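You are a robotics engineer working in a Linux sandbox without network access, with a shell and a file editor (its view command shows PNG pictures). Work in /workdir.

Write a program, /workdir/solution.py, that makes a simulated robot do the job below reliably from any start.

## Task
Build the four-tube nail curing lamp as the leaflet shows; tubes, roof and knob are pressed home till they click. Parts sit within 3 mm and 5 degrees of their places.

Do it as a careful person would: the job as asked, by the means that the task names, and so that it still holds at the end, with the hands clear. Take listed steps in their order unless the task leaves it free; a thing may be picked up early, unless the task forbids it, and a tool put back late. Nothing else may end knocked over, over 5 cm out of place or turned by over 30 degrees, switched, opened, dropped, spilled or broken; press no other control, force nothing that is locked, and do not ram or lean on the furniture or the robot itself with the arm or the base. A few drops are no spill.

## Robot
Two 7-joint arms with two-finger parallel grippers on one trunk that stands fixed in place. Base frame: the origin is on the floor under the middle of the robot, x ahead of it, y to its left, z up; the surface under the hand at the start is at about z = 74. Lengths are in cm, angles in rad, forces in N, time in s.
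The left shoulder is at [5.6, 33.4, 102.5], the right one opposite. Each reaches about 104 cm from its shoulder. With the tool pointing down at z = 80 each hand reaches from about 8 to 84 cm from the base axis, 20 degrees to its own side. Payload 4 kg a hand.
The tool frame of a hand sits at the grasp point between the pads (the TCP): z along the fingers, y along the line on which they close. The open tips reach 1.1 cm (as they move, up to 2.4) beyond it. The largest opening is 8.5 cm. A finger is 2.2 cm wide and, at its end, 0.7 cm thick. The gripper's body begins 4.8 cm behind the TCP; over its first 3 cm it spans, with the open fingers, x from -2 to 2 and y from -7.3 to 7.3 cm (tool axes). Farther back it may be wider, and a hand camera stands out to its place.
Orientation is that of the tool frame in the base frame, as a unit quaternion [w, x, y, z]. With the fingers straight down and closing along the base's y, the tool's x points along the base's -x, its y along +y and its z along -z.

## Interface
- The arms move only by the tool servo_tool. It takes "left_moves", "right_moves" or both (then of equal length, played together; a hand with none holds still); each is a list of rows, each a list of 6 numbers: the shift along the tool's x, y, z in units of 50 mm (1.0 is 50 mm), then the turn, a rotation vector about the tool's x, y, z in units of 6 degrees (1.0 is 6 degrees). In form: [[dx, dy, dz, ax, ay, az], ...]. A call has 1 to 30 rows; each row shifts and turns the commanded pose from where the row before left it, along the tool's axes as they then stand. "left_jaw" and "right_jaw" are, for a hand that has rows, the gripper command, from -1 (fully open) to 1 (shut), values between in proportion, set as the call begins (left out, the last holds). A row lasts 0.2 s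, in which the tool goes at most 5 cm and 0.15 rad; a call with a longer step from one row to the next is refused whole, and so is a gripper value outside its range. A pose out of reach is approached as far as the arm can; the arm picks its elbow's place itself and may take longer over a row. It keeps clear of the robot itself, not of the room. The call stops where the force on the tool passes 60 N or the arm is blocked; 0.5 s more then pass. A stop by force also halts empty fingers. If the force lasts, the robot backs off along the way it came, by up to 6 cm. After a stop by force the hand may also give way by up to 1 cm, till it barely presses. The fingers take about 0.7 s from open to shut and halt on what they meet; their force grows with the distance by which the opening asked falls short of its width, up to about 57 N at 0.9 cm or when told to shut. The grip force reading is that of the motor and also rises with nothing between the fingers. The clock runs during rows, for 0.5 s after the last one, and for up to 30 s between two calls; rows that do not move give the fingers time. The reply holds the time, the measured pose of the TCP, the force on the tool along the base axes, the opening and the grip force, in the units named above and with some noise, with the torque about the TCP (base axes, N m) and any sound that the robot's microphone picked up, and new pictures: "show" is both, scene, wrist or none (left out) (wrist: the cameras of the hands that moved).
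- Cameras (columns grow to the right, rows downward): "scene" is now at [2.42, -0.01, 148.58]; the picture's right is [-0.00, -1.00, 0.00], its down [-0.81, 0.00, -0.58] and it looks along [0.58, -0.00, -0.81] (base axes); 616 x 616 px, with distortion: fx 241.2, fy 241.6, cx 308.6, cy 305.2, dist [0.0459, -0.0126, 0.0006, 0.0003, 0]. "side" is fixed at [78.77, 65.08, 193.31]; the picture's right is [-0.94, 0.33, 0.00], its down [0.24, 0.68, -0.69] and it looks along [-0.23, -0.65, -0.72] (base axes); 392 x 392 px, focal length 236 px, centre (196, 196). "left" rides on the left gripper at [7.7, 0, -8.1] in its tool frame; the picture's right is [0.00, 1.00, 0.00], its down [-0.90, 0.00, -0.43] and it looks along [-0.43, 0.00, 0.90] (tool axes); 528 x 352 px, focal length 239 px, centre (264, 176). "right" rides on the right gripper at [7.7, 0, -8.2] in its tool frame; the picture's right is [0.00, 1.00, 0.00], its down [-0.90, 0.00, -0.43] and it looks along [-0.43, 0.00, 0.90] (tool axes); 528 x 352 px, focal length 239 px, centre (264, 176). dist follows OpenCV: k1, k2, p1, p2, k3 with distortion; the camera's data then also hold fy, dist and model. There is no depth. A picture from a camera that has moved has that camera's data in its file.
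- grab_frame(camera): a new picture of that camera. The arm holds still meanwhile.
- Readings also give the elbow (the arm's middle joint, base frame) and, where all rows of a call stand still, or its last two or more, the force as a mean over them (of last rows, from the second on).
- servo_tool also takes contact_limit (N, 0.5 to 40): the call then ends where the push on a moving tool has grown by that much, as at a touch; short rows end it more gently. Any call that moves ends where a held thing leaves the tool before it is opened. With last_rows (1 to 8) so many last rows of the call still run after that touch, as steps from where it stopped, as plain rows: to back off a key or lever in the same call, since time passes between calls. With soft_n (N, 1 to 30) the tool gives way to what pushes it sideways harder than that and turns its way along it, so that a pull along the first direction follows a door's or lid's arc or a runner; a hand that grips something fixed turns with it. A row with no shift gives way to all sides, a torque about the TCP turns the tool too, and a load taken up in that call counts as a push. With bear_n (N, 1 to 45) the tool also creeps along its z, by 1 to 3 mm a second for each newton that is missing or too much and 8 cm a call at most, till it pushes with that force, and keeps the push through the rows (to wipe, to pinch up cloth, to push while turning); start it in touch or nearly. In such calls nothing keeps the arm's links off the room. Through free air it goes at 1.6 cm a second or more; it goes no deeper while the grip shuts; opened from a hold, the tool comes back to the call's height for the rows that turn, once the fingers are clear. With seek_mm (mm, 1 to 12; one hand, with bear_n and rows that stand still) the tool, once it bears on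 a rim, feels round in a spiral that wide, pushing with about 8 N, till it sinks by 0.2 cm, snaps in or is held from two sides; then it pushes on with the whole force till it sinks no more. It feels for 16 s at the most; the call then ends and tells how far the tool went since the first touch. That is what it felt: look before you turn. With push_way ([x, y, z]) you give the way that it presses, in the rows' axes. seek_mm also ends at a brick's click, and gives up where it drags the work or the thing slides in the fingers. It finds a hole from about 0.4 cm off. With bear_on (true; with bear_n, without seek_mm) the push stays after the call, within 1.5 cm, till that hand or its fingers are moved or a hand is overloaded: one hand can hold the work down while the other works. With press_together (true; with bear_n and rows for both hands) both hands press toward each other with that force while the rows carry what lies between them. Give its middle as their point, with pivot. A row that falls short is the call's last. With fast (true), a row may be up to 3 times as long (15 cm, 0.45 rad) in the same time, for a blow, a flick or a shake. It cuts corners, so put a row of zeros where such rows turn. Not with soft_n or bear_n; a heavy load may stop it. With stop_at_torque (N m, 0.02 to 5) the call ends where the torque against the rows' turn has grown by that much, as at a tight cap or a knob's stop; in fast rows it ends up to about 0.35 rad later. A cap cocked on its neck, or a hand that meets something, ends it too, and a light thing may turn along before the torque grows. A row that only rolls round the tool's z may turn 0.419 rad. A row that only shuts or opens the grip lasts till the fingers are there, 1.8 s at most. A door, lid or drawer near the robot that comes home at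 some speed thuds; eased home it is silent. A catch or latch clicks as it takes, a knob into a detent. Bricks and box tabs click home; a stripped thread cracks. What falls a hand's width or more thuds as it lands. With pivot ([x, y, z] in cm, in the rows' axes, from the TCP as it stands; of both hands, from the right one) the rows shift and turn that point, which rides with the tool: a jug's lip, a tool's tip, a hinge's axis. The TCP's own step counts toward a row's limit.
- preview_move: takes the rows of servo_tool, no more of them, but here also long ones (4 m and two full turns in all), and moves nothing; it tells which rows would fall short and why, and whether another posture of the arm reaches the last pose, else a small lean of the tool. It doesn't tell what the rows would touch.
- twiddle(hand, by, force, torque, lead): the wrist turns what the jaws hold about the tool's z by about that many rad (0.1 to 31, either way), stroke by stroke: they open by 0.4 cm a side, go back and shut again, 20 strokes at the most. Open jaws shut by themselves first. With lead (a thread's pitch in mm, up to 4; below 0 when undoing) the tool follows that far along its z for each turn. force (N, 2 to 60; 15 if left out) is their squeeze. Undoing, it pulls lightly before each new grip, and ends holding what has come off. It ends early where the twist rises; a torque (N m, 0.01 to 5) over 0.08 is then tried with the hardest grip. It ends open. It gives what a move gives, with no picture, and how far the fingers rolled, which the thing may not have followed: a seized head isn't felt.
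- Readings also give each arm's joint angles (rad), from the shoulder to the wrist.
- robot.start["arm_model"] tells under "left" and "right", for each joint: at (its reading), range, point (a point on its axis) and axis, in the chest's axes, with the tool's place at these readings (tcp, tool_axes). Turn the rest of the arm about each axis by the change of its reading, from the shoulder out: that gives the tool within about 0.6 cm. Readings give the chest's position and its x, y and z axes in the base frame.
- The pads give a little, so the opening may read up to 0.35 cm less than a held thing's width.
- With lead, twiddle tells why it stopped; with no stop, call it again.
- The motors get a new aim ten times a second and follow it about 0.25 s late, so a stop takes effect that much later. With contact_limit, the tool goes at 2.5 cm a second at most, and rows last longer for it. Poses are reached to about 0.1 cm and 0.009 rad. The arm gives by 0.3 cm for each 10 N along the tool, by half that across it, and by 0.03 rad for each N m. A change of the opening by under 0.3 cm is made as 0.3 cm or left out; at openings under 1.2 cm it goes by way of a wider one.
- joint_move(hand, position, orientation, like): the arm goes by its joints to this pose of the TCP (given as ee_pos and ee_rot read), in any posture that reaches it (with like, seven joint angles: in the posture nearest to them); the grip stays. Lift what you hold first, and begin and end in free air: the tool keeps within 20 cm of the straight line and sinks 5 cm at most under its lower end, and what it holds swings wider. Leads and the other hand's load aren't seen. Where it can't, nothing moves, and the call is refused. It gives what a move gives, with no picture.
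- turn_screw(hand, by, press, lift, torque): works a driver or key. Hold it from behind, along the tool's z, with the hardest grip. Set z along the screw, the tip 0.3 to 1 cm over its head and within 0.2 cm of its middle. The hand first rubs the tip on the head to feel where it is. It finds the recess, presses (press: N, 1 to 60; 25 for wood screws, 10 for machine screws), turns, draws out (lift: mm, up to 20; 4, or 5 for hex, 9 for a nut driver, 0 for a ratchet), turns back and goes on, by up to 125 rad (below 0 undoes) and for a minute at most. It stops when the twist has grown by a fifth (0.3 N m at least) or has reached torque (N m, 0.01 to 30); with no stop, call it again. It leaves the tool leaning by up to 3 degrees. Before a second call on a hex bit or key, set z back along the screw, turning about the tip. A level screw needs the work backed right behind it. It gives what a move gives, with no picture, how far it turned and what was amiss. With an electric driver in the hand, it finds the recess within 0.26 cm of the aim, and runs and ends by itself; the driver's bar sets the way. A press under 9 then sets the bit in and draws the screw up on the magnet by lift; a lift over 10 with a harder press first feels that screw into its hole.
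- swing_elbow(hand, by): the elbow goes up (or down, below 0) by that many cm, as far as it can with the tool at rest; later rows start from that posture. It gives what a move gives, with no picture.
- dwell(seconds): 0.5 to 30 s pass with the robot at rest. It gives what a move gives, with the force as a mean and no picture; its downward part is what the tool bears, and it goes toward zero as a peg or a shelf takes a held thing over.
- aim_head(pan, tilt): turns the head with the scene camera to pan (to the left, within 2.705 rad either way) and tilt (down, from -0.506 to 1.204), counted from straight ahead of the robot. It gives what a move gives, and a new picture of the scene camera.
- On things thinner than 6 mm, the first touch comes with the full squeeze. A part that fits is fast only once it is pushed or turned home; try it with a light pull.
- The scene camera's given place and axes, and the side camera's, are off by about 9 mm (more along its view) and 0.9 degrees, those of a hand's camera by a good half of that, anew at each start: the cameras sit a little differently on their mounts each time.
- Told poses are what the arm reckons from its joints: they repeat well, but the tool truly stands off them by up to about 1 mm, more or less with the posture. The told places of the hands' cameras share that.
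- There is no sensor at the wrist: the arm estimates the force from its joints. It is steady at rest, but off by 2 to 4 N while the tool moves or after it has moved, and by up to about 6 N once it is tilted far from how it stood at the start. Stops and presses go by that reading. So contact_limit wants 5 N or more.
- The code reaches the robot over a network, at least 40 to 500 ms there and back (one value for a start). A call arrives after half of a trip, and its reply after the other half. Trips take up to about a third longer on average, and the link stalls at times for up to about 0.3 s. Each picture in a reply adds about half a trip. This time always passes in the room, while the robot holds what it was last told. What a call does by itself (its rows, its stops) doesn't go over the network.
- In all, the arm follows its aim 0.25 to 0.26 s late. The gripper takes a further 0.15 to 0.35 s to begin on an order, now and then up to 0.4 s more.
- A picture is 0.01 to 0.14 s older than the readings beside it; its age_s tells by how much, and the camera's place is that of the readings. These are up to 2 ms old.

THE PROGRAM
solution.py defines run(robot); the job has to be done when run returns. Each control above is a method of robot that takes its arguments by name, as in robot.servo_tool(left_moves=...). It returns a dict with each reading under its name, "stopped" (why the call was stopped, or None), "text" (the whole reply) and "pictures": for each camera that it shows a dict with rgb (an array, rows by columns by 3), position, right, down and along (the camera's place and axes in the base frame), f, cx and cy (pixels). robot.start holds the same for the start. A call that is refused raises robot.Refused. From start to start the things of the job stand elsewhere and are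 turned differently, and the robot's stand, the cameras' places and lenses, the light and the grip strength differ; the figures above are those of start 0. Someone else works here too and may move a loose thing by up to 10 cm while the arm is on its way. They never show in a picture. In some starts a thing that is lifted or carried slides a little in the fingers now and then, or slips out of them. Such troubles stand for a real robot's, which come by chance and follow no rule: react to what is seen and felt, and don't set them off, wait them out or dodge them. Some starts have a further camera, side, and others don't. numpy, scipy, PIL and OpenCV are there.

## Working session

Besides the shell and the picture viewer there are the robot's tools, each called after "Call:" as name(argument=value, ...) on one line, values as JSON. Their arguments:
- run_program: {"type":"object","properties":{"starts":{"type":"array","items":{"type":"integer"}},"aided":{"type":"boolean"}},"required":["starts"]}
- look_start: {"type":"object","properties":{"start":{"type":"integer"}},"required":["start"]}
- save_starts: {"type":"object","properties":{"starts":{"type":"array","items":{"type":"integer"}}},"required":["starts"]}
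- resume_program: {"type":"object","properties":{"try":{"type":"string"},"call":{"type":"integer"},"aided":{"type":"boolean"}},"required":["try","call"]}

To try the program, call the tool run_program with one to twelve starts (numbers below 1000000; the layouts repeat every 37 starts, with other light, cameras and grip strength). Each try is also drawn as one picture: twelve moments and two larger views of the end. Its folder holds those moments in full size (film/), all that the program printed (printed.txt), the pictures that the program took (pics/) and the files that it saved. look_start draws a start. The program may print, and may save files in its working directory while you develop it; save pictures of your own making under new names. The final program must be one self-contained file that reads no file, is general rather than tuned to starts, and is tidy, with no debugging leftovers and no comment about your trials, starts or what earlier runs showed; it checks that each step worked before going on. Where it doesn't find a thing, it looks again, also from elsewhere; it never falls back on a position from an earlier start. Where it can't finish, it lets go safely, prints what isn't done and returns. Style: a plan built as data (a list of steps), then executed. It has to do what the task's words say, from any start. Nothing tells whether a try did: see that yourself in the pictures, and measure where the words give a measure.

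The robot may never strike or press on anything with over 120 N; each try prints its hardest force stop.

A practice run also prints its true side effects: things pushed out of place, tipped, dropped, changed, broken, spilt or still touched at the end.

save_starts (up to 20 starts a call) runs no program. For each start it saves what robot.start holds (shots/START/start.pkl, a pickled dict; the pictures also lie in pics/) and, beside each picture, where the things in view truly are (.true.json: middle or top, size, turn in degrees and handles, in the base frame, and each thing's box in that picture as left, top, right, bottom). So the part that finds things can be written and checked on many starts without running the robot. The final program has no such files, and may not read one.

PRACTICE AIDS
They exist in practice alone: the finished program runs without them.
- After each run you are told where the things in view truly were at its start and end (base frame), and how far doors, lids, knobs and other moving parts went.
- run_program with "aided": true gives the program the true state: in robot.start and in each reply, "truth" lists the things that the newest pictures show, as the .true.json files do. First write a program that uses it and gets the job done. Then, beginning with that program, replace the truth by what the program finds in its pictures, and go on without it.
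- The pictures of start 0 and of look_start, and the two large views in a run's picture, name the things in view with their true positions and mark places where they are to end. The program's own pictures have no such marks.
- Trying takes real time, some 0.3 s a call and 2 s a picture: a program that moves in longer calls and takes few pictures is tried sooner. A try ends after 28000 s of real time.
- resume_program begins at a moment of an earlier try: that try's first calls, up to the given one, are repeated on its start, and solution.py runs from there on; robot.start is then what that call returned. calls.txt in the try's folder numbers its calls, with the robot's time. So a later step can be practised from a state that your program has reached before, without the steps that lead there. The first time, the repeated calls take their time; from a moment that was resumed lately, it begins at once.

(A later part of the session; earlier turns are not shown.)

```bash
cd /workdir && cat src/80_skills*
```

```text
# ---------------------------------------------------------------- taking a part

@dataclass(eq=False)
class Step:
    name: str
    work: Callable
    kind: str = None  # of the part that it takes
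    seat: np.ndarray = None  # where that part goes, in the body's frame
    rests_on: int = 0  # so many of the steps before it are checked again if the part does not go in


@dataclass
class Load:
    step: Step
    grip: Grip
    held: np.ndarray  # the part in the tool's frame
    source: np.ndarray  # where it lay
    offers: int = 0  # how often it has been offered to its place


def recognise(bench, kind, guess, views):
    """The pose of a loose part from near by; it has to be about where it was seen before."""
    near = candidates(kind, views, guess[2, 3], guess[:2, 3], (2.5, 2.5), 1)
    seeds = [guess] + [moved(guess, T[:3, 3] - guess[:3, 3]) for _, T in near]
    others = [(T, SHAPES[name].boxes) for name, poses in bench.loose.items() for T in poses
              if apart(T, guess)[0] > 2]
    result = max((fit(Target(SHAPES[kind], seed, STRAY[kind], bench.screens + others), views, starts=around(0.5))
                  for seed in seeds), key=lambda result: result.support)
    trace("recognise " + kind, result)
    if result.support < 0.5:
        raise Trouble("it is not where it was seen")
    return result.pose


def take(bench, step, parts):
    """Pick up one of these parts for a step; returns the hand that holds it."""
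    if not parts:
        raise Trouble("it is nowhere to be seen")
    choice = choose(bench.hands, step, parts, bench.body)
    hand, grip, part = choice.hand, choice.grip, choice.part
    path = taking_path(hand, part, grip)
    make_way(hand, path, choice.joints, bench.body)
    travel(hand, path[0], choice.joints, bench.body)
    hand.rest(1, gap=FULL_GAP)
    views = [hand.look()]
    part = recognise(bench, step.kind, part, views)
    hand.glide(taking_path(hand, part, grip)[1], gap=grip.opening, stride=2)
    views.append(hand.look())
    part = recognise(bench, step.kind, part, views[1:])
    part = fit(Target(SHAPES[step.kind], part, STRAY[step.kind], bench.screens), views, 2).pose
    trace("part " + step.kind, part)
    path = taking_path(hand, part, grip)
    hand.glide(path[2], stride=0.8, contact_limit=10)
    hand.rest(1, gap=0)
    if abs(hand.gap - grip.width) > 0.3:
        hand.rest(1, gap=grip.opening)
        raise Trouble("the fingers did not close on it")
    bench.loose[step.kind] = [T for T in bench.loose[step.kind] if T is not choice.part]
    # The jaws centre the part and square it up; only a shift along the pads and a turn between them remain.
    offset = difference(np.eye(4), inverse(hand.tool) @ part @ grip.tool) * (1, 0, 1, 0, 1, 0)
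    held = nudge(offset) @ inverse(choice.spin @ grip.tool)
    hand.load = Load(step, grip, held, hand.tool @ held)
    bench.placed.discard(step)
    hand.glide(path[1], stride=0.8)
    hand.glide(path[0], stride=2)
    return hand


def rise(hand, path):
    """Go straight up out of the work, and on to the first pose of the path that led into it."""
    if path[1][2, 3] > hand.aim[2, 3] + 0.3:
        hand.move_by((path[1] - hand.aim)[2, 3] * UP, stride=1.5)
    hand.reset_aim()
    hand.move(path[0], stride=2)


def creep_off(hand):
    """A wall tips at the least jolt, so the fingers barely part and then leave it very slowly."""
    hand.rest(6, gap=WALL_PLAY)
    hand.move_by(1.3 * UP, stride=0.3)
    hand.move_by(2 * UP, stride=0.07)


def let_go(hand, path):
    """Open the fingers and draw them off the part."""
    load, hand.load = hand.load, None
    if load.step.kind == "wall":
        creep_off(hand)
    else:
        hand.rest(2, gap=load.grip.opening)
        hand.move_by(3 * UP - 0.5 * (load.step.kind == "tube") * unit(hand.aim[:3, 2] * (1, 1, 0)), stride=0.5)
    rise(hand, path)


def put_back(bench, hand):
    """Set the load down where it was taken."""
    load = hand.load
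    down = load.source @ inverse(load.held)
    path = [hand.arm.eased(raised(down, HOVER)), raised(down, 3), down]
    cost, joints = hand.arm.posture_for(path)
    if not np.isfinite(cost):
        raise Trouble("there is no place to set it down")
    make_way(hand, path, joints, bench.body)
    travel(hand, path[0], joints, bench.body)
    hand.move(path[1], stride=1, contact_limit=6)
    hand.move(raised(down, -0.2), stride=0.15, contact_limit=5)
    bench.loose[load.step.kind].append(hand.tool @ load.held)
    let_go(hand, path)


def lay_down(bench, hand):
    """Where the load cannot be put back: lower it on the spot until it touches, and let go."""
    start = hand.aim
    hand.move_by((bench.level - start[2, 3]) * UP, stride=1.5, contact_limit=6)
    let_go(hand, [start, start])


# ---------------------------------------------------------------- bringing it to its place

def slides(shifts):
    return [shift(x, 0, z) @ turn("y", angle) for x, z, angle in shifts]


SMALL_SLIDES = slides([(0, 0.5, 0), (0.5, 0, 0), (-0.5, 0, 0), (0, -0.5, 0), (0, 0, 6), (0, 0, -6), (0, 1, 0),
                       (1, 0, 0), (-1, 0, 0), (0, 0.5, 6), (0, 0.5, -6), (0, 0, 12), (0, 0, -12)])
LARGE_SLIDES = slides(itertools.product((0, 0.9, -0.9, 1.8, -1.8), (0, 0.7, 1.4),
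                                        (0, 9, -9, 18, -18, 27, -27, 36, -36)))


def sight(bench, hand, track):
    """See with both cameras how the load sits between the fingers, and where it stands to the body."""
    load, kind = hand.load, hand.load.step.kind
    views = [hand.look(), hand.other.look()]
    if track:
        bench.track_body(views, [(hand.tool @ load.held, SHAPES[kind].boxes)])
    pads, sag = inverse(load.held) @ shift(0, 0, finger_reach(load.grip.width) - 1), 1.5 if kind == "pan" else 0.2
    firm = Target(SHAPES[kind], hand.tool @ load.held, leeway(0.02, 0.02, 0.02, sag, 0.5, 0.2), bench.screens, pads)
    loose = replace(firm, sigma=leeway(0.3, 0.02, 0.3, sag, 4, 0.2))
    kept, slid = fit(firm, views, 2.5), fit(loose, views, starts=SMALL_SLIDES)
    if slid.support < 0.6:
        slid = max(slid, fit(loose, views, starts=LARGE_SLIDES), key=lambda result: result.support)
    trace("  kept " + kind, kept)
    trace("  slid " + kind, slid, difference(firm.guess @ pads, slid.pose @ pads))
    result = bench.relate(replace(loose, guess=slid.pose) if slid.support > kept.support + 0.04 else firm, views)
    if result.support < 0.4:
        raise Trouble("it does not show between the fingers")
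    load.held = inverse(hand.tool) @ result.pose


def placing(bench, hand, offset=(0, 0, 0)):
    """The tool pose that puts the load this far (in the body's frame) from its place."""
    return bench.body @ moved(hand.load.step.seat, offset) @ inverse(hand.load.held)


def shortfall(bench, hand):
    """How far the load stands from its place, in the body's frame."""
    return (inverse(bench.body) @ hand.tool @ hand.load.held)[:3, 3] - hand.load.step.seat[:3, 3]


def watch(bench, hand, tool, swept):
    """Bring the free hand's camera to where it sees most of the load at this tool pose."""
    kind, watcher = hand.load.step.kind, hand.other
    if watcher.gap < FULL_GAP - 1:
        watcher.rest(1, gap=FULL_GAP)
    part, gripper = tool @ hand.load.held, [(tool, gripper_boxes(hand.gap))]

    def merit(T):
        view = View(watcher, watcher.sample, T, watcher.gap)
        screens = gripper + view.screens[:1]
        of_part = visible_outline(SHAPES[kind], part, view, screens + bench.screens)[0]
        of_lamp = visible_outline(bench.lamp, bench.body, view, screens + [(part, SHAPES[kind].boxes)])[0]
        sight = unit(part[:3, 3] - view.camera[:3, 3])
        return (6 * len(of_part) / len(SHAPES[kind].point) + min(len(of_lamp) / 150, 1.5)
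                + 2 * abs(sight @ tool[:3, 1]))

    middle = (apply(part, np.mean(BOUNDS[kind], axis=0)) * 2 + apply(bench.body, (0, 0, 3))) / 3
    aim_camera(watcher, middle, bench.body, range(0, 360, 15), (28, 35), (0, 15, 30, 40), swept, merit)


def brace(bench, hand):
    """Put the free hand's fingers behind the housing, so that the body can neither slide nor tip."""
    helper, swept = hand.other, swept_balls(hand, [hand.aim, placing(bench, hand)], hand.joints)
    cost, path, joints = best_brace(helper, brace_options(helper, bench.body, hand.load.step), swept)
    if not np.isfinite(cost):
        raise Trouble("the other hand cannot hold the body")
    helper.rest(1, gap=0)
    travel(helper, path[0], joints, bench.body)
    helper.glide(path[1], stride=1.2, contact_limit=10)
    helper.move(path[2], stride=0.3, rest=1)
    trace("brace", helper.force @ bench.body[:3, :3], difference(path[2], helper.tool))


def unbrace(bench, helper):
    helper.move_by(1.5 * bench.body[:3, 1], stride=0.4)
    helper.move_by(6 * UP, stride=2)


def way_in(bench, hand):
    return seating_path(hand, bench.body, hand.load.step, inverse(hand.load.held))


def held_badly(bench, hand):
    """Whether the load has turned so far in the fingers that it has to be taken anew."""
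    load = hand.load
    turned = min(apart(turn("z", angle) @ load.grip.tool, inverse(load.held))[1] for angle in SYMMETRY[load.step.kind])
    return turned > 15 or not np.isfinite(hand.arm.posture_for(way_in(bench, hand))[0])


def bring(bench, hand):
    """Carry the load to a pose over its place, with the other hand's camera watching."""
    path = way_in(bench, hand)
    _, joints = hand.arm.posture_for(path)
    make_way(hand, path, joints, bench.body)
    travel(hand, path[0], joints, bench.body)
    watch(bench, hand, path[2], np.r_[swept_balls(hand, path, joints), hand.balls()])
    sight(bench, hand, track=True)
    if held_badly(bench, hand):
        raise Setback("it has turned in the fingers")


# ---------------------------------------------------------------- putting it in

def grid(first, second):
    """Offsets from two lists of steps (vector, count), nearest first."""
    (a, m), (b, n) = first, second
    cells = sorted(itertools.product(range(-m, m + 1), range(-n, n + 1)), key=lambda c: c[0] ** 2 + 1.1 * c[1] ** 2)
    return [i * np.array(a) + j * np.array(b) for i, j in cells if (i / (m + 0.5)) ** 2 + (j / (n + 0.5)) ** 2 < 1]


# Sideways offsets at which a part is offered to its opening, the likeliest first.
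TRIES = {"tube": [np.array((x, 0, z)) for x, z in ((0, 0.12), (0, 0.42), (0, -0.18), (0.3, 0.12), (-0.3, 0.12))],
         "wall": grid(((0, 0.17, 0), 2), ((0.12, 0, 0), 2)),
         "roof": [np.array((x, y, 0)) for y in (-0.03, -0.2) for x in (0, 0.3, -0.3, 0.6, -0.6)]}

# Heights over its place at which a part meets the rim of its opening, and from which on it is inside.
ENTRY = {"wall": (1.2, 0.45), "roof": (0.8, 0.28), "knob": (1.0, 0.5)}


def press_home(hand, way, before=lambda: None):
    """Press harder and harder, until there is a click."""
    for force in (20, 28, 36, 45, 53):
        if not hand.clicked:
            before()
        if not hand.clicked:
            hand.press(way, force)
            trace("press", force, shortfall(_S["bench"], hand), hand.force, hand.other.force, hand.clicked)
    hand.ease()


def check_fast(hand, way):
    """Without a click, try the part with a light pull; one that is not fast is drawn out again."""
    hand.ease()
    if not hand.clicked:
        start = hand.tool
        hand.move_by(-0.45 * way, stride=0.1, rest=2)
        trace("pull", difference(start, hand.tool), hand.force)
        if way @ (start - hand.tool)[:3, 3] > 0.18:
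            hand.move_by(-2 * way, stride=0.3)
            raise Trouble("it did not click")
        hand.ease()


def offer_tube(bench, hand):
    """Push a tube lightly at one offset after another, until its plug enters the socket."""
    way, body, braced = bench.body[:3, 1], bench.body, hand.other.tool
    for offset in TRIES["tube"]:
        hand.move(placing(bench, hand, offset + (0, -1.9, 0)), stride=0.5)
        hand.move(placing(bench, hand, offset + (0, -1.35, 0)), stride=0.3)
        hand.press(way, 12)
        bench.body = moved(body, way * (way @ (hand.other.tool - braced)[:3, 3]))
        trace("offer", offset, shortfall(bench, hand), hand.force @ bench.body[:3, :3], hand.clicked)
        if hand.clicked or shortfall(bench, hand)[1] > -0.75:
            return
        hand.move(placing(bench, hand, offset + (0, -2.1, 0)), stride=0.5)
    raise Trouble("it does not find its socket")


def plug_in(bench, hand):
    """Press a tube into its socket against the other hand."""
    helper, way = hand.other, bench.body[:3, 1]
    try:
        brace(bench, hand)
        offer_tube(bench, hand)
        press_home(hand, way, before=lambda: helper.move_by(-0.55 * way, stride=0.2))
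    finally:
        unbrace(bench, helper)
    check_fast(hand, way)
    trace("plugged", shortfall(bench, hand), hand.force @ bench.body[:3, :3])
    bench.body = moved(bench.body, way * shortfall(bench, hand)[1])


def feel_in(bench, hand):
    """Lower the load lightly into its opening, at one offset after another."""
    kind = hand.load.step.kind
    rim, inside = ENTRY[kind]
    for offset in TRIES[kind]:
        hand.move(placing(bench, hand, offset + (rim + 0.5) * UP), stride=0.5, rest=1)
        hand.move(placing(bench, hand, offset + (rim - 0.35) * UP), stride=0.2)
        if shortfall(bench, hand)[2] < rim - 0.2:
            hand.move(placing(bench, hand, offset - 0.15 * UP), stride=0.15, contact_limit=6)
        height = shortfall(bench, hand)[2]
        trace("poke", offset, shortfall(bench, hand), hand.force @ bench.body[:3, :3], hand.readings["stopped"], hand.clicked)
        if height < inside or hand.clicked:
            return
        rim = max(height, ENTRY[kind][0] - 0.3)
        hand.move(placing(bench, hand, offset + (rim + 0.5) * UP), stride=0.4)
    raise Trouble("it does not find its opening")


def stand_in(bench, hand):
    """Lower a wall into its groove, take the strain off it and centre it along the groove."""
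    feel_in(bench, hand)
    across, _, down = (hand.tool - hand.aim)[:3, 3] @ bench.body[:3, :3]
    hand.move_by(bench.body[:3, :3] @ (across, 0.05 - shortfall(bench, hand)[1], down), stride=0.1)
    trace("stood", shortfall(bench, hand), hand.force @ bench.body[:3, :3])


def press_on_roof(bench, hand):
    feel_in(bench, hand)
    press_home(hand, -UP)
    check_fast(hand, -UP)


def press_on_knob(bench, hand):
    rim, inside = ENTRY["knob"]
    hand.move(placing(bench, hand, (rim + 0.1) * UP), stride=0.3)
    hand.seek(-UP)
    trace("seek", shortfall(bench, hand), hand.readings["stopped"], hand.clicked)
    if shortfall(bench, hand)[2] > inside and not hand.clicked:
        raise Trouble("it does not find the shaft")
    press_home(hand, -UP)
    check_fast(hand, -UP)


def lay_pan(bench, hand):
    """Set the pan down between the rails on the floor of the body and slide it up to the housing."""
    for aside in (0, 0.22, -0.22, 0.44, -0.44):
        hand.move(placing(bench, hand, (aside, -0.6, 0.8)), stride=0.6, contact_limit=6)
        hand.move(placing(bench, hand, (aside, -0.6, -0.3)), stride=0.15, contact_limit=5)
        height = shortfall(bench, hand)[2]
        trace("pan down", shortfall(bench, hand), hand.force @ bench.body[:3, :3])
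        if height < 0.28:
            hand.move(placing(bench, hand, (aside, -0.6, height + 0.1)))
            hand.move(placing(bench, hand, (aside, 0, height + 0.1)), stride=0.15, contact_limit=5)
            trace("pan in", shortfall(bench, hand), hand.force @ bench.body[:3, :3])
            return
        hand.move(placing(bench, hand, (aside, -0.6, height + 0.6)), stride=0.4)
    raise Trouble("it does not come down on the floor")


# ---------------------------------------------------------------- checking

ASKEW = [turn("y", 6), turn("y", -6), *around(0.4, 0.8), shift(0, 0, 1)]
SETTLES = {"pan": leeway(0.2, 0.3, 0.1, 0.2, 1, 1.5), "wall": leeway(0.2, 0.3, 0.15, 1, 5, 1.5)}
SITS_WITHIN = {"pan": (0.55, 0.6, 0.5), "wall": (0.9, 0.55, 0.6)}  # at any corner, along the body's axes


def locate(bench, step, views):
    """Fit a part that has been left in or near its place."""
    shape = SHAPES[step.kind]
    bench.track_body(views, [(bench.body @ step.seat, shape.boxes)])
    part = Target(shape, bench.body @ step.seat, SETTLES[step.kind], bench.screens)
    fits = [fit(replace(part, guess=part.guess @ start), views, 3) for start in [pose(), *ASKEW]]
    best = max(fits, key=lambda result: result.support + 0.04 * (result is fits[0]))
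    result = bench.relate(replace(part, guess=best.pose), views)
    trace("inspect " + step.kind, result, difference(bench.body @ step.seat, result.pose))
    return result


def closer_look(bench, step):
    """Two pictures of a part's place, from the hand that is nearer to it."""
    middle = apply(bench.body @ step.seat, np.mean(BOUNDS[step.kind], axis=0))
    hand, views = max(bench.hands, key=lambda hand: hand.side * middle[1]), []
    park(hand.other, bench.body)
    for facings in (range(90, 181, 15), range(195, 286, 15)):
        aim_camera(hand, middle, bench.body, facings, [28, 34])
        views.append(hand.look(gap=FULL_GAP))
    return views


def inspect(bench, step, views):
    """Check that a part that does not click sits in its place; one that sits beside it is taken out again."""
    result = locate(bench, step, views or closer_look(bench, step))
    if result.support < 0.5:
        if not views:
            bench.placed.discard(step)
        raise Trouble("it does not show in its place")
    corners = np.array(list(itertools.product(*zip(*BOUNDS[step.kind]))))
    if np.any(np.abs(apply(inverse(bench.body @ step.seat) @ result.pose, corners) - corners) > SITS_WITHIN[step.kind]):
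        take(bench, step, [result.pose])
        raise Setback("it sat beside its place")


# ---------------------------------------------------------------- the kinds of step

def hold(bench, step):
    """The hand that holds this step's part. A part that sits badly in it or will not go in is taken anew."""
    hand = bench.carrier
    if hand and (held_badly(bench, hand) or hand.load.offers >= 2 and step.kind != "wall"):
        put_back(bench, hand)
        bench.tick_off(-step.rests_on)
        raise Setback("it was put back")
    return hand or take(bench, step, bench.loose[step.kind])


def install(bench, hand, put_in):
    """From over its place, put the load in and let go of it."""
    step, path = hand.load.step, way_in(bench, hand)
    hand.load.offers += 1
    try:
        hand.glide(path[1])
        hand.glide(path[2], stride=0.5, rest=1, contact_limit=8)
        sight(bench, hand, track=False)
        hand.sounds.clear()
        put_in(bench, hand)
    except Trouble:
        rise(hand, path)
        raise
    let_go(hand, way_in(bench, hand))
    bench.placed.add(step)


def fetch_and(put_in):
    """The work of a step that takes a part, puts it in and checks it by its click or else by sight."""
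    def work(bench, step):
        views = []
        if step not in bench.placed:
            hand = hold(bench, step)
            bring(bench, hand)
            install(bench, hand, put_in)
            if step.kind not in SITS_WITHIN:
                return
            if clearance(placed_balls(hand.tool, hand_balls(FULL_GAP)), hand.other.balls()) > 2:
                hand.rest(1, gap=FULL_GAP)
            views = [hand.look(), hand.other.look()]
        inspect(bench, step, views)
    return work


def reach_in(bench, paths, gap):
    """Of these (cost, path) pairs, start on the one that either hand follows most easily; returns hand and path."""
    options = []
    for hand, (cost, path) in itertools.product(bench.hands, paths):
        path = [hand.arm.eased(path[0]), *path[1:]]
        more, joints = station_cost(hand, path, gap, bench.body)
        if np.isfinite(more):
            options.append((cost + more + 0.3 * np.abs(joints - hand.joints).max(), hand, path, joints))
    if not options:
        raise Trouble("no hand reaches it")
    _, hand, path, joints = min(options, key=lambda option: option[0])
    hand.rest(1, gap=gap)
    make_way(hand, path, joints, bench.body)
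    travel(hand, path[0], joints, bench.body)
    return hand, path


def tucking_path(body, facing, lean):
    """Tool poses that bring the shut fingertips down before the pan's lip, under the last socket, and up to it."""
    T = turn("x", lean) @ turn("z", facing) @ turn("x", 180)
    tips = apply(T, list(itertools.product((-1.1, 1.1), (-0.9, 0.9), [finger_reach(0)])))
    T = shift(SOCKETS[-1][0], PAN_LIP - tips[:, 1].max(), FLOOR + 0.4 - tips[:, 2].min()) @ T
    return [body @ moved(T, offset) for offset in ((0, -1.2, 10), (0, -1.2, 0), (0, 0, 0))]


def tuck_pan(bench, _):
    """A tube's click jolts the pan forward: slide it back up to the housing."""
    bench.track_body([hand.look() for hand in bench.hands])
    hand, path = reach_in(bench, [(((lean - 14) / 12) ** 2, tucking_path(bench.body, facing, lean))
                                  for facing in range(0, 360, 90) for lean in (5, 12, 20)], gap=0)
    way = bench.body[:3, 1]
    hand.glide(path[1], stride=0.6, contact_limit=8)
    hand.move(moved(path[2], 0.3 * way), stride=0.15)
    short = way @ (path[2] - hand.tool)[:3, 3]
    trace("tucked", hand.name, round(short, 2), hand.force @ bench.body[:3, :3])
    hand.move(path[1], stride=0.6)
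    hand.glide(path[0], stride=2.5)
    if not -0.25 < short < 0.4:
        raise Trouble("it is not felt to come up against the housing")


def righting_path(wall, facing, lean):
    """Tool poses that bring the fingers down astride a wall's front corner, which the roof leaves free."""
    T = wall @ grip((0, -7.8, 5.6), facing, -np.sign(facing) * lean, WALL_PLAY, 0, 0).tool
    return [raised(T, HOVER + 3), raised(T, 3.5), T]


def pink_contrast(shape, T, views, screens):
    """How plainly the pictures show pink just inside a thing's contour and none just outside it."""
    contrasts = [np.zeros(5)]
    for view in views:
        point, _, across, cue, _ = visible_outline(shape, T, view, screens + view.screens)
        if np.any(cue == PINK):
            pairs = np.array([point - 0.15 * across, point + 0.2 * across])[:, cue == PINK]
            colours = view.colours(view.pixels(apply(inverse(view.camera) @ T, pairs)))
            inner, outer = ramp(cue_levels(colours)[PINK], 0.04, 0.2)
            contrasts.append(inner - outer)
    return np.concatenate(contrasts).mean()


def lean_of(bench, wall, views):
    """The angle by which a wall is seen to lean in its groove."""
    own = SHAPES["wall"].boxes[0] + wall.seat[:3, 3]
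    screens = [(bench.body, np.array([box for box in bench.lamp.boxes if not np.allclose(box, own)]))]
    stands = [(bench.body @ wall.seat @ turn("y", angle) @ shift(0, along, 0), angle)
              for angle in np.arange(-7, 7.1, 0.5) for along in (-0.2, 0, 0.1)]
    contrast, angle = max((pink_contrast(SHAPES["wall front"], T, views, screens), angle) for T, angle in stands)
    trace("lean", angle, round(contrast, 2))
    if contrast < 0.2:
        raise Trouble("it does not show in its groove")
    return angle


def keep_upright(wall):
    """The work of a step that looks whether a wall has tipped, and if so closes the fingers loosely round it."""
    def work(bench, _):
        body = bench.body
        hand, path = reach_in(bench, [((lean / 12) ** 2 + (facing > 0), righting_path(body @ wall.seat, facing, lean))
                                      for facing in (90, -90) for lean in (0, 8, 16)], gap=FULL_GAP)
        views = [hand.look()]
        bench.track_body(views)
        path = [bench.body @ inverse(body) @ T for T in path]
        try:
            hand.glide(path[1], stride=2, gap=3, rest=1)
            views.append(hand.look())
            bench.track_body(views)
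            if abs(lean_of(bench, wall, views)) > 2.5:
                hand.glide(path[2], stride=0.5, contact_limit=6)
                creep_off(hand)
                raise Setback("it had tipped")
        finally:
            rise(hand, path)
    return work
```

```bash
cd /workdir && cat src/90_run* src/70_bench*
```

```text
# ---------------------------------------------------------------- the job

LEFT_WALL = Step("stand in the left wall", fetch_and(stand_in), "wall", shift(-11.2, -2.6, FLOOR))
RIGHT_WALL = Step("stand in the right wall", fetch_and(stand_in), "wall", shift(11.2, -2.6, FLOOR))
PLAN = [
    Step("lay in the mirror pan", fetch_and(lay_pan), "pan", shift(0, -1.7, FLOOR)),
    Step("plug in the lower left tube", fetch_and(plug_in), "tube", tube_seat(0)),
    Step("slide the pan home", tuck_pan),
    Step("plug in the lower right tube", fetch_and(plug_in), "tube", tube_seat(1)),
    Step("slide the pan home", tuck_pan),
    Step("plug in the upper left tube", fetch_and(plug_in), "tube", tube_seat(2)),
    Step("slide the pan home", tuck_pan),
    Step("plug in the upper right tube", fetch_and(plug_in), "tube", tube_seat(3)),
    LEFT_WALL,
    RIGHT_WALL,
    Step("check the right wall", keep_upright(RIGHT_WALL)),
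    Step("check the left wall", keep_upright(LEFT_WALL)),
    Step("press on the roof", fetch_and(press_on_roof), "roof", shift(0, -2.1, 8.0), rests_on=2),
    Step("press on the timer knob", fetch_and(press_on_knob), "knob", shift(*SHAFT, HOUSING_TOP)),
    Step("check the left wall under the roof", keep_upright(LEFT_WALL)),
    Step("check the right wall under the roof", keep_upright(RIGHT_WALL)),
]
ATTEMPTS = 8
MISHAPS = Trouble, ValueError, cv2.error  # the last two come of pictures that show nothing to measure


def carry_out(bench):
    """Do the steps in turn; after any trouble, look at the work afresh and try again."""
    failures = Counter()
    while bench.to_do and failures[bench.to_do[0]] < ATTEMPTS:
        step = bench.to_do[0]
        try:
            if bench.in_doubt:
                bench.survey()
            step.work(bench, step)
            bench.tick_off()
            trace("=====", bench.to_do and bench.to_do[0].name)
        except MISHAPS as mishap:
            trace("TROUBLE", str(mishap))
            print(f"{step.name}: {mishap}")
            failures[step] += 1
            bench.in_doubt = not isinstance(mishap, Setback)


def attempt(action, *arguments):
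    try:
        action(*arguments)
    except MISHAPS as mishap:
        print(f"withdrawing: {mishap}")


def withdraw(bench):
    """Put down whatever is still held, and take both hands clear of the work."""
    for set_down in (put_back, lay_down):
        if bench.carrier:
            attempt(set_down, bench, bench.carrier)
    for hand in bench.hands * 2:
        attempt(park, hand, bench.body)


def run(robot):
    bench = Bench(robot, PLAN)
    carry_out(bench)
    withdraw(bench)
    print("Not done: " + "; ".join(step.name for step in bench.to_do) if bench.to_do else "The lamp is built.")


# ---------------------------------------------------------------- what is known of the work

TABLE = 74.0
WORK_AREA = (60, 0), (28, 58)  # middle and half size

# Height of a loose part's frame over the table, and how far its pose may stray from a first guess.
LIES_AT = {"pan": 1.5, "tube": 1.8, "wall": 0.8, "roof": 0.8, "knob": 0.8}
STRAY = {"body": leeway(1, 1, 1, 0.3, 0.3, 4), "pan": leeway(0.7, 0.7, 0.7, 5, 5, 3),
         "tube": leeway(0.5, 0.5, 0.02, 0.5, 0.5, 3), "wall": leeway(0.5, 0.5, 0.02, 0.5, 0.3, 3),
         "roof": leeway(0.5, 0.5, 0.4, 1, 1, 3), "knob": leeway(0.5, 0.5, 0.02, 0.1, 0.1, 0.1)}
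CREDIBLE = {"pan": 0.35, "tube": 0.5, "wall": 0.48, "roof": 0.5, "knob": 0.2}  # colour score times edge support


def within(kind, T, point, margin):
    """Whether a point lies over a thing's footprint, widened by a margin."""
    low, high = np.array(BOUNDS[kind])[:, :2]
    local = apply(inverse(T), point)[:2]
    return np.all((local > low - margin) & (local < high + margin))


class Bench:
    """The two hands, the lamp as far as it is built, the steps that are left and the parts that lie about."""

    def __init__(self, robot, plan):
        readings, sounds = dict(robot.start), []
        self.hands = right, left = [Hand(robot, name, readings, sounds) for name in ("right", "left")]
        right.other, left.other = left, right
        self.lamp, self.body, self.level = SHAPES["body"], shift(55, 0, TABLE), TABLE
        self.to_do, self.done, self.placed = list(plan), [], set()
        self.loose, self.surveys = defaultdict(list), 0
        self.calibrated, self.in_doubt = False, True

    @property
    def carrier(self):
        return next((hand for hand in self.hands if hand.load), None)

    @property
    def screens(self):
        return [(self.body, self.lamp.boxes)]

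    def tick_off(self, count=1):
        """Count steps as done, or with a count below 0 as open again."""
        plan, count = self.done + self.to_do, len(self.done) + count
        self.done, self.to_do, self.lamp = plan[:count], plan[count:], SHAPES["body"]
        for step in self.done:
            if step.kind:  # parts that sit fast serve as landmarks; the others only hide what is behind them
                self.lamp = self.lamp.joined(SHAPES[step.kind], step.seat[:3, 3], step.kind in ("tube", "roof"))

    def overview(self):
        """Pictures of the whole table, from other places each time."""
        self.surveys += 1
        dx, dy, facings = [(0, 0, [180]), (-5, -9, [150, 210]), (6, 5, [165, 195])][(self.surveys - 1) % 3]
        views = []
        for hand in self.hands:
            if not hand.load:
                if hand.side * hand.other.tool[1, 3] > -15:
                    park(hand.other, self.body)
                for x, y in ((46, 32), (64, 26)):
                    aim_camera(hand, (x + dx, (y + dy) * hand.side, TABLE + 1), self.body, facings, [42])
                    views.append(hand.look(gap=FULL_GAP))
        return views

    def survey(self):
        """Find the lamp's body and the loose parts."""
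        views = self.overview()
        if not self.calibrated:
            for view in views[::2]:
                calibrate_on_fingers(view.hand, view)
                balance_white(view.hand, view)
        self.find_body(views)
        if not self.calibrated:
            self.calibrate()
        if not self.carrier:
            self.find_parts(views)
        self.in_doubt = False

    def find_body(self, views):
        guesses = [T for _, T in candidates("body", views, self.level, *WORK_AREA, 4)]
        fits = [fit(Target(self.lamp, T, STRAY["body"]), views, 7, around(0.7))
                for T in guesses + [self.body] * self.calibrated]
        best = max(fits, key=lambda result: result.support, default=None)
        if best is None or best.support < 0.5:
            raise Trouble("the lamp's body is not to be seen")
        self.body = levelled(best.pose)

    def calibrate(self):
        """Fix each camera's place on its hand from two near views of the lamp's body."""
        for hand in self.hands[::-1]:
            park(hand.other, self.body)
            views = []
            for facings in ([180], [105, 255]):
                aim_camera(hand, apply(self.body, (0, 0, 3)), self.body, facings, [28])
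                views.append(hand.look())
            near = fit(Target(self.lamp, self.body, STRAY["body"]), views, 7, around(0.5, 1))
            mount = hand.mount
            body, support = calibrate_on_body(hand, views, near.pose)
            if support < 0.7:
                hand.mount = mount
                raise Trouble("the lamp's body is not where it was seen")
            self.body, self.level = levelled(body), body[2, 3]
        self.calibrated = True

    def spot(self, kind, views, centre, reach, count):
        """Poses of things of a kind that these views show, with their credibility, the best first."""
        found = []
        for score, guess in candidates(kind, views, self.level + LIES_AT[kind], centre, reach, count):
            result = fit(Target(SHAPES[kind], guess, STRAY[kind], self.screens), views, 3.5)
            found.append((score * result.support, result.pose))
        return sorted(found, key=lambda item: -item[0])

    def find_parts(self, views):
        table = table_outline(views, self.level)
        taken = [("body", self.body)]
        for kind in ("roof", "pan", "tube", "wall", "knob"):
            wanted = sum(step.kind == kind and step not in self.placed for step in self.to_do)
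            poses = self.loose[kind] = []
            for credit, T in self.spot(kind, views, *WORK_AREA, wanted + 8) if wanted else ():
                margin = 4 if kind == "wall" else 0.5
                if (len(poses) < wanted and credit > CREDIBLE[kind]
                        and cv2.pointPolygonTest(table, tuple(T[:2, 3]), True) > -2
                        and not any(within(other, U, T[:3, 3], margin if other in ("pan", "roof") else 0.5)
                                    for other, U in taken)):
                    poses.append(T)
                    taken.append((kind, T))

    def as_known(self, screens):
        """The lamp as a thing to be fitted that has not moved."""
        guess = raised(self.body, self.level - self.body[2, 3])
        return Target(self.lamp, guess, leeway(0.05, 0.05, 0.04, 0.03, 0.03, 0.12), screens)

    def track_body(self, views, screens=()):
        """Follow the body where it has shifted a little."""
        known = self.as_known(screens)
        kept = fit(known, views, 2.2)
        shifted = fit(replace(known, sigma=leeway(0.3, 0.3, 0.04, 0.03, 0.03, 1)), views, starts=around(0.5, 1))
        trace("  kept body", kept)
        trace("  shifted body", shifted)
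        result = shifted if shifted.support > kept.support + 0.06 else kept
        if result.support < 0.5:
            raise Trouble("the lamp's body is not where it was seen")
        self.body = levelled(result.pose)

    def relate(self, part, views):
        """Fit a part and the lamp against each other; the first view says where the two are in the room."""
        lamp = self.as_known([(part.guess, part.shape.boxes)])
        lamp, result = fit_together([lamp, part], views, 2.2, adrift=views[1] if len(views) > 1 else None)
        trace("  relate body", lamp)
        trace("  relate " + next(k for k, s in SHAPES.items() if s is part.shape), result, difference(part.guess, result.pose))
        if lamp.support < 0.5:
            raise Trouble("the lamp's body is not where it was seen")
        self.body = levelled(lamp.pose)
        return result
```

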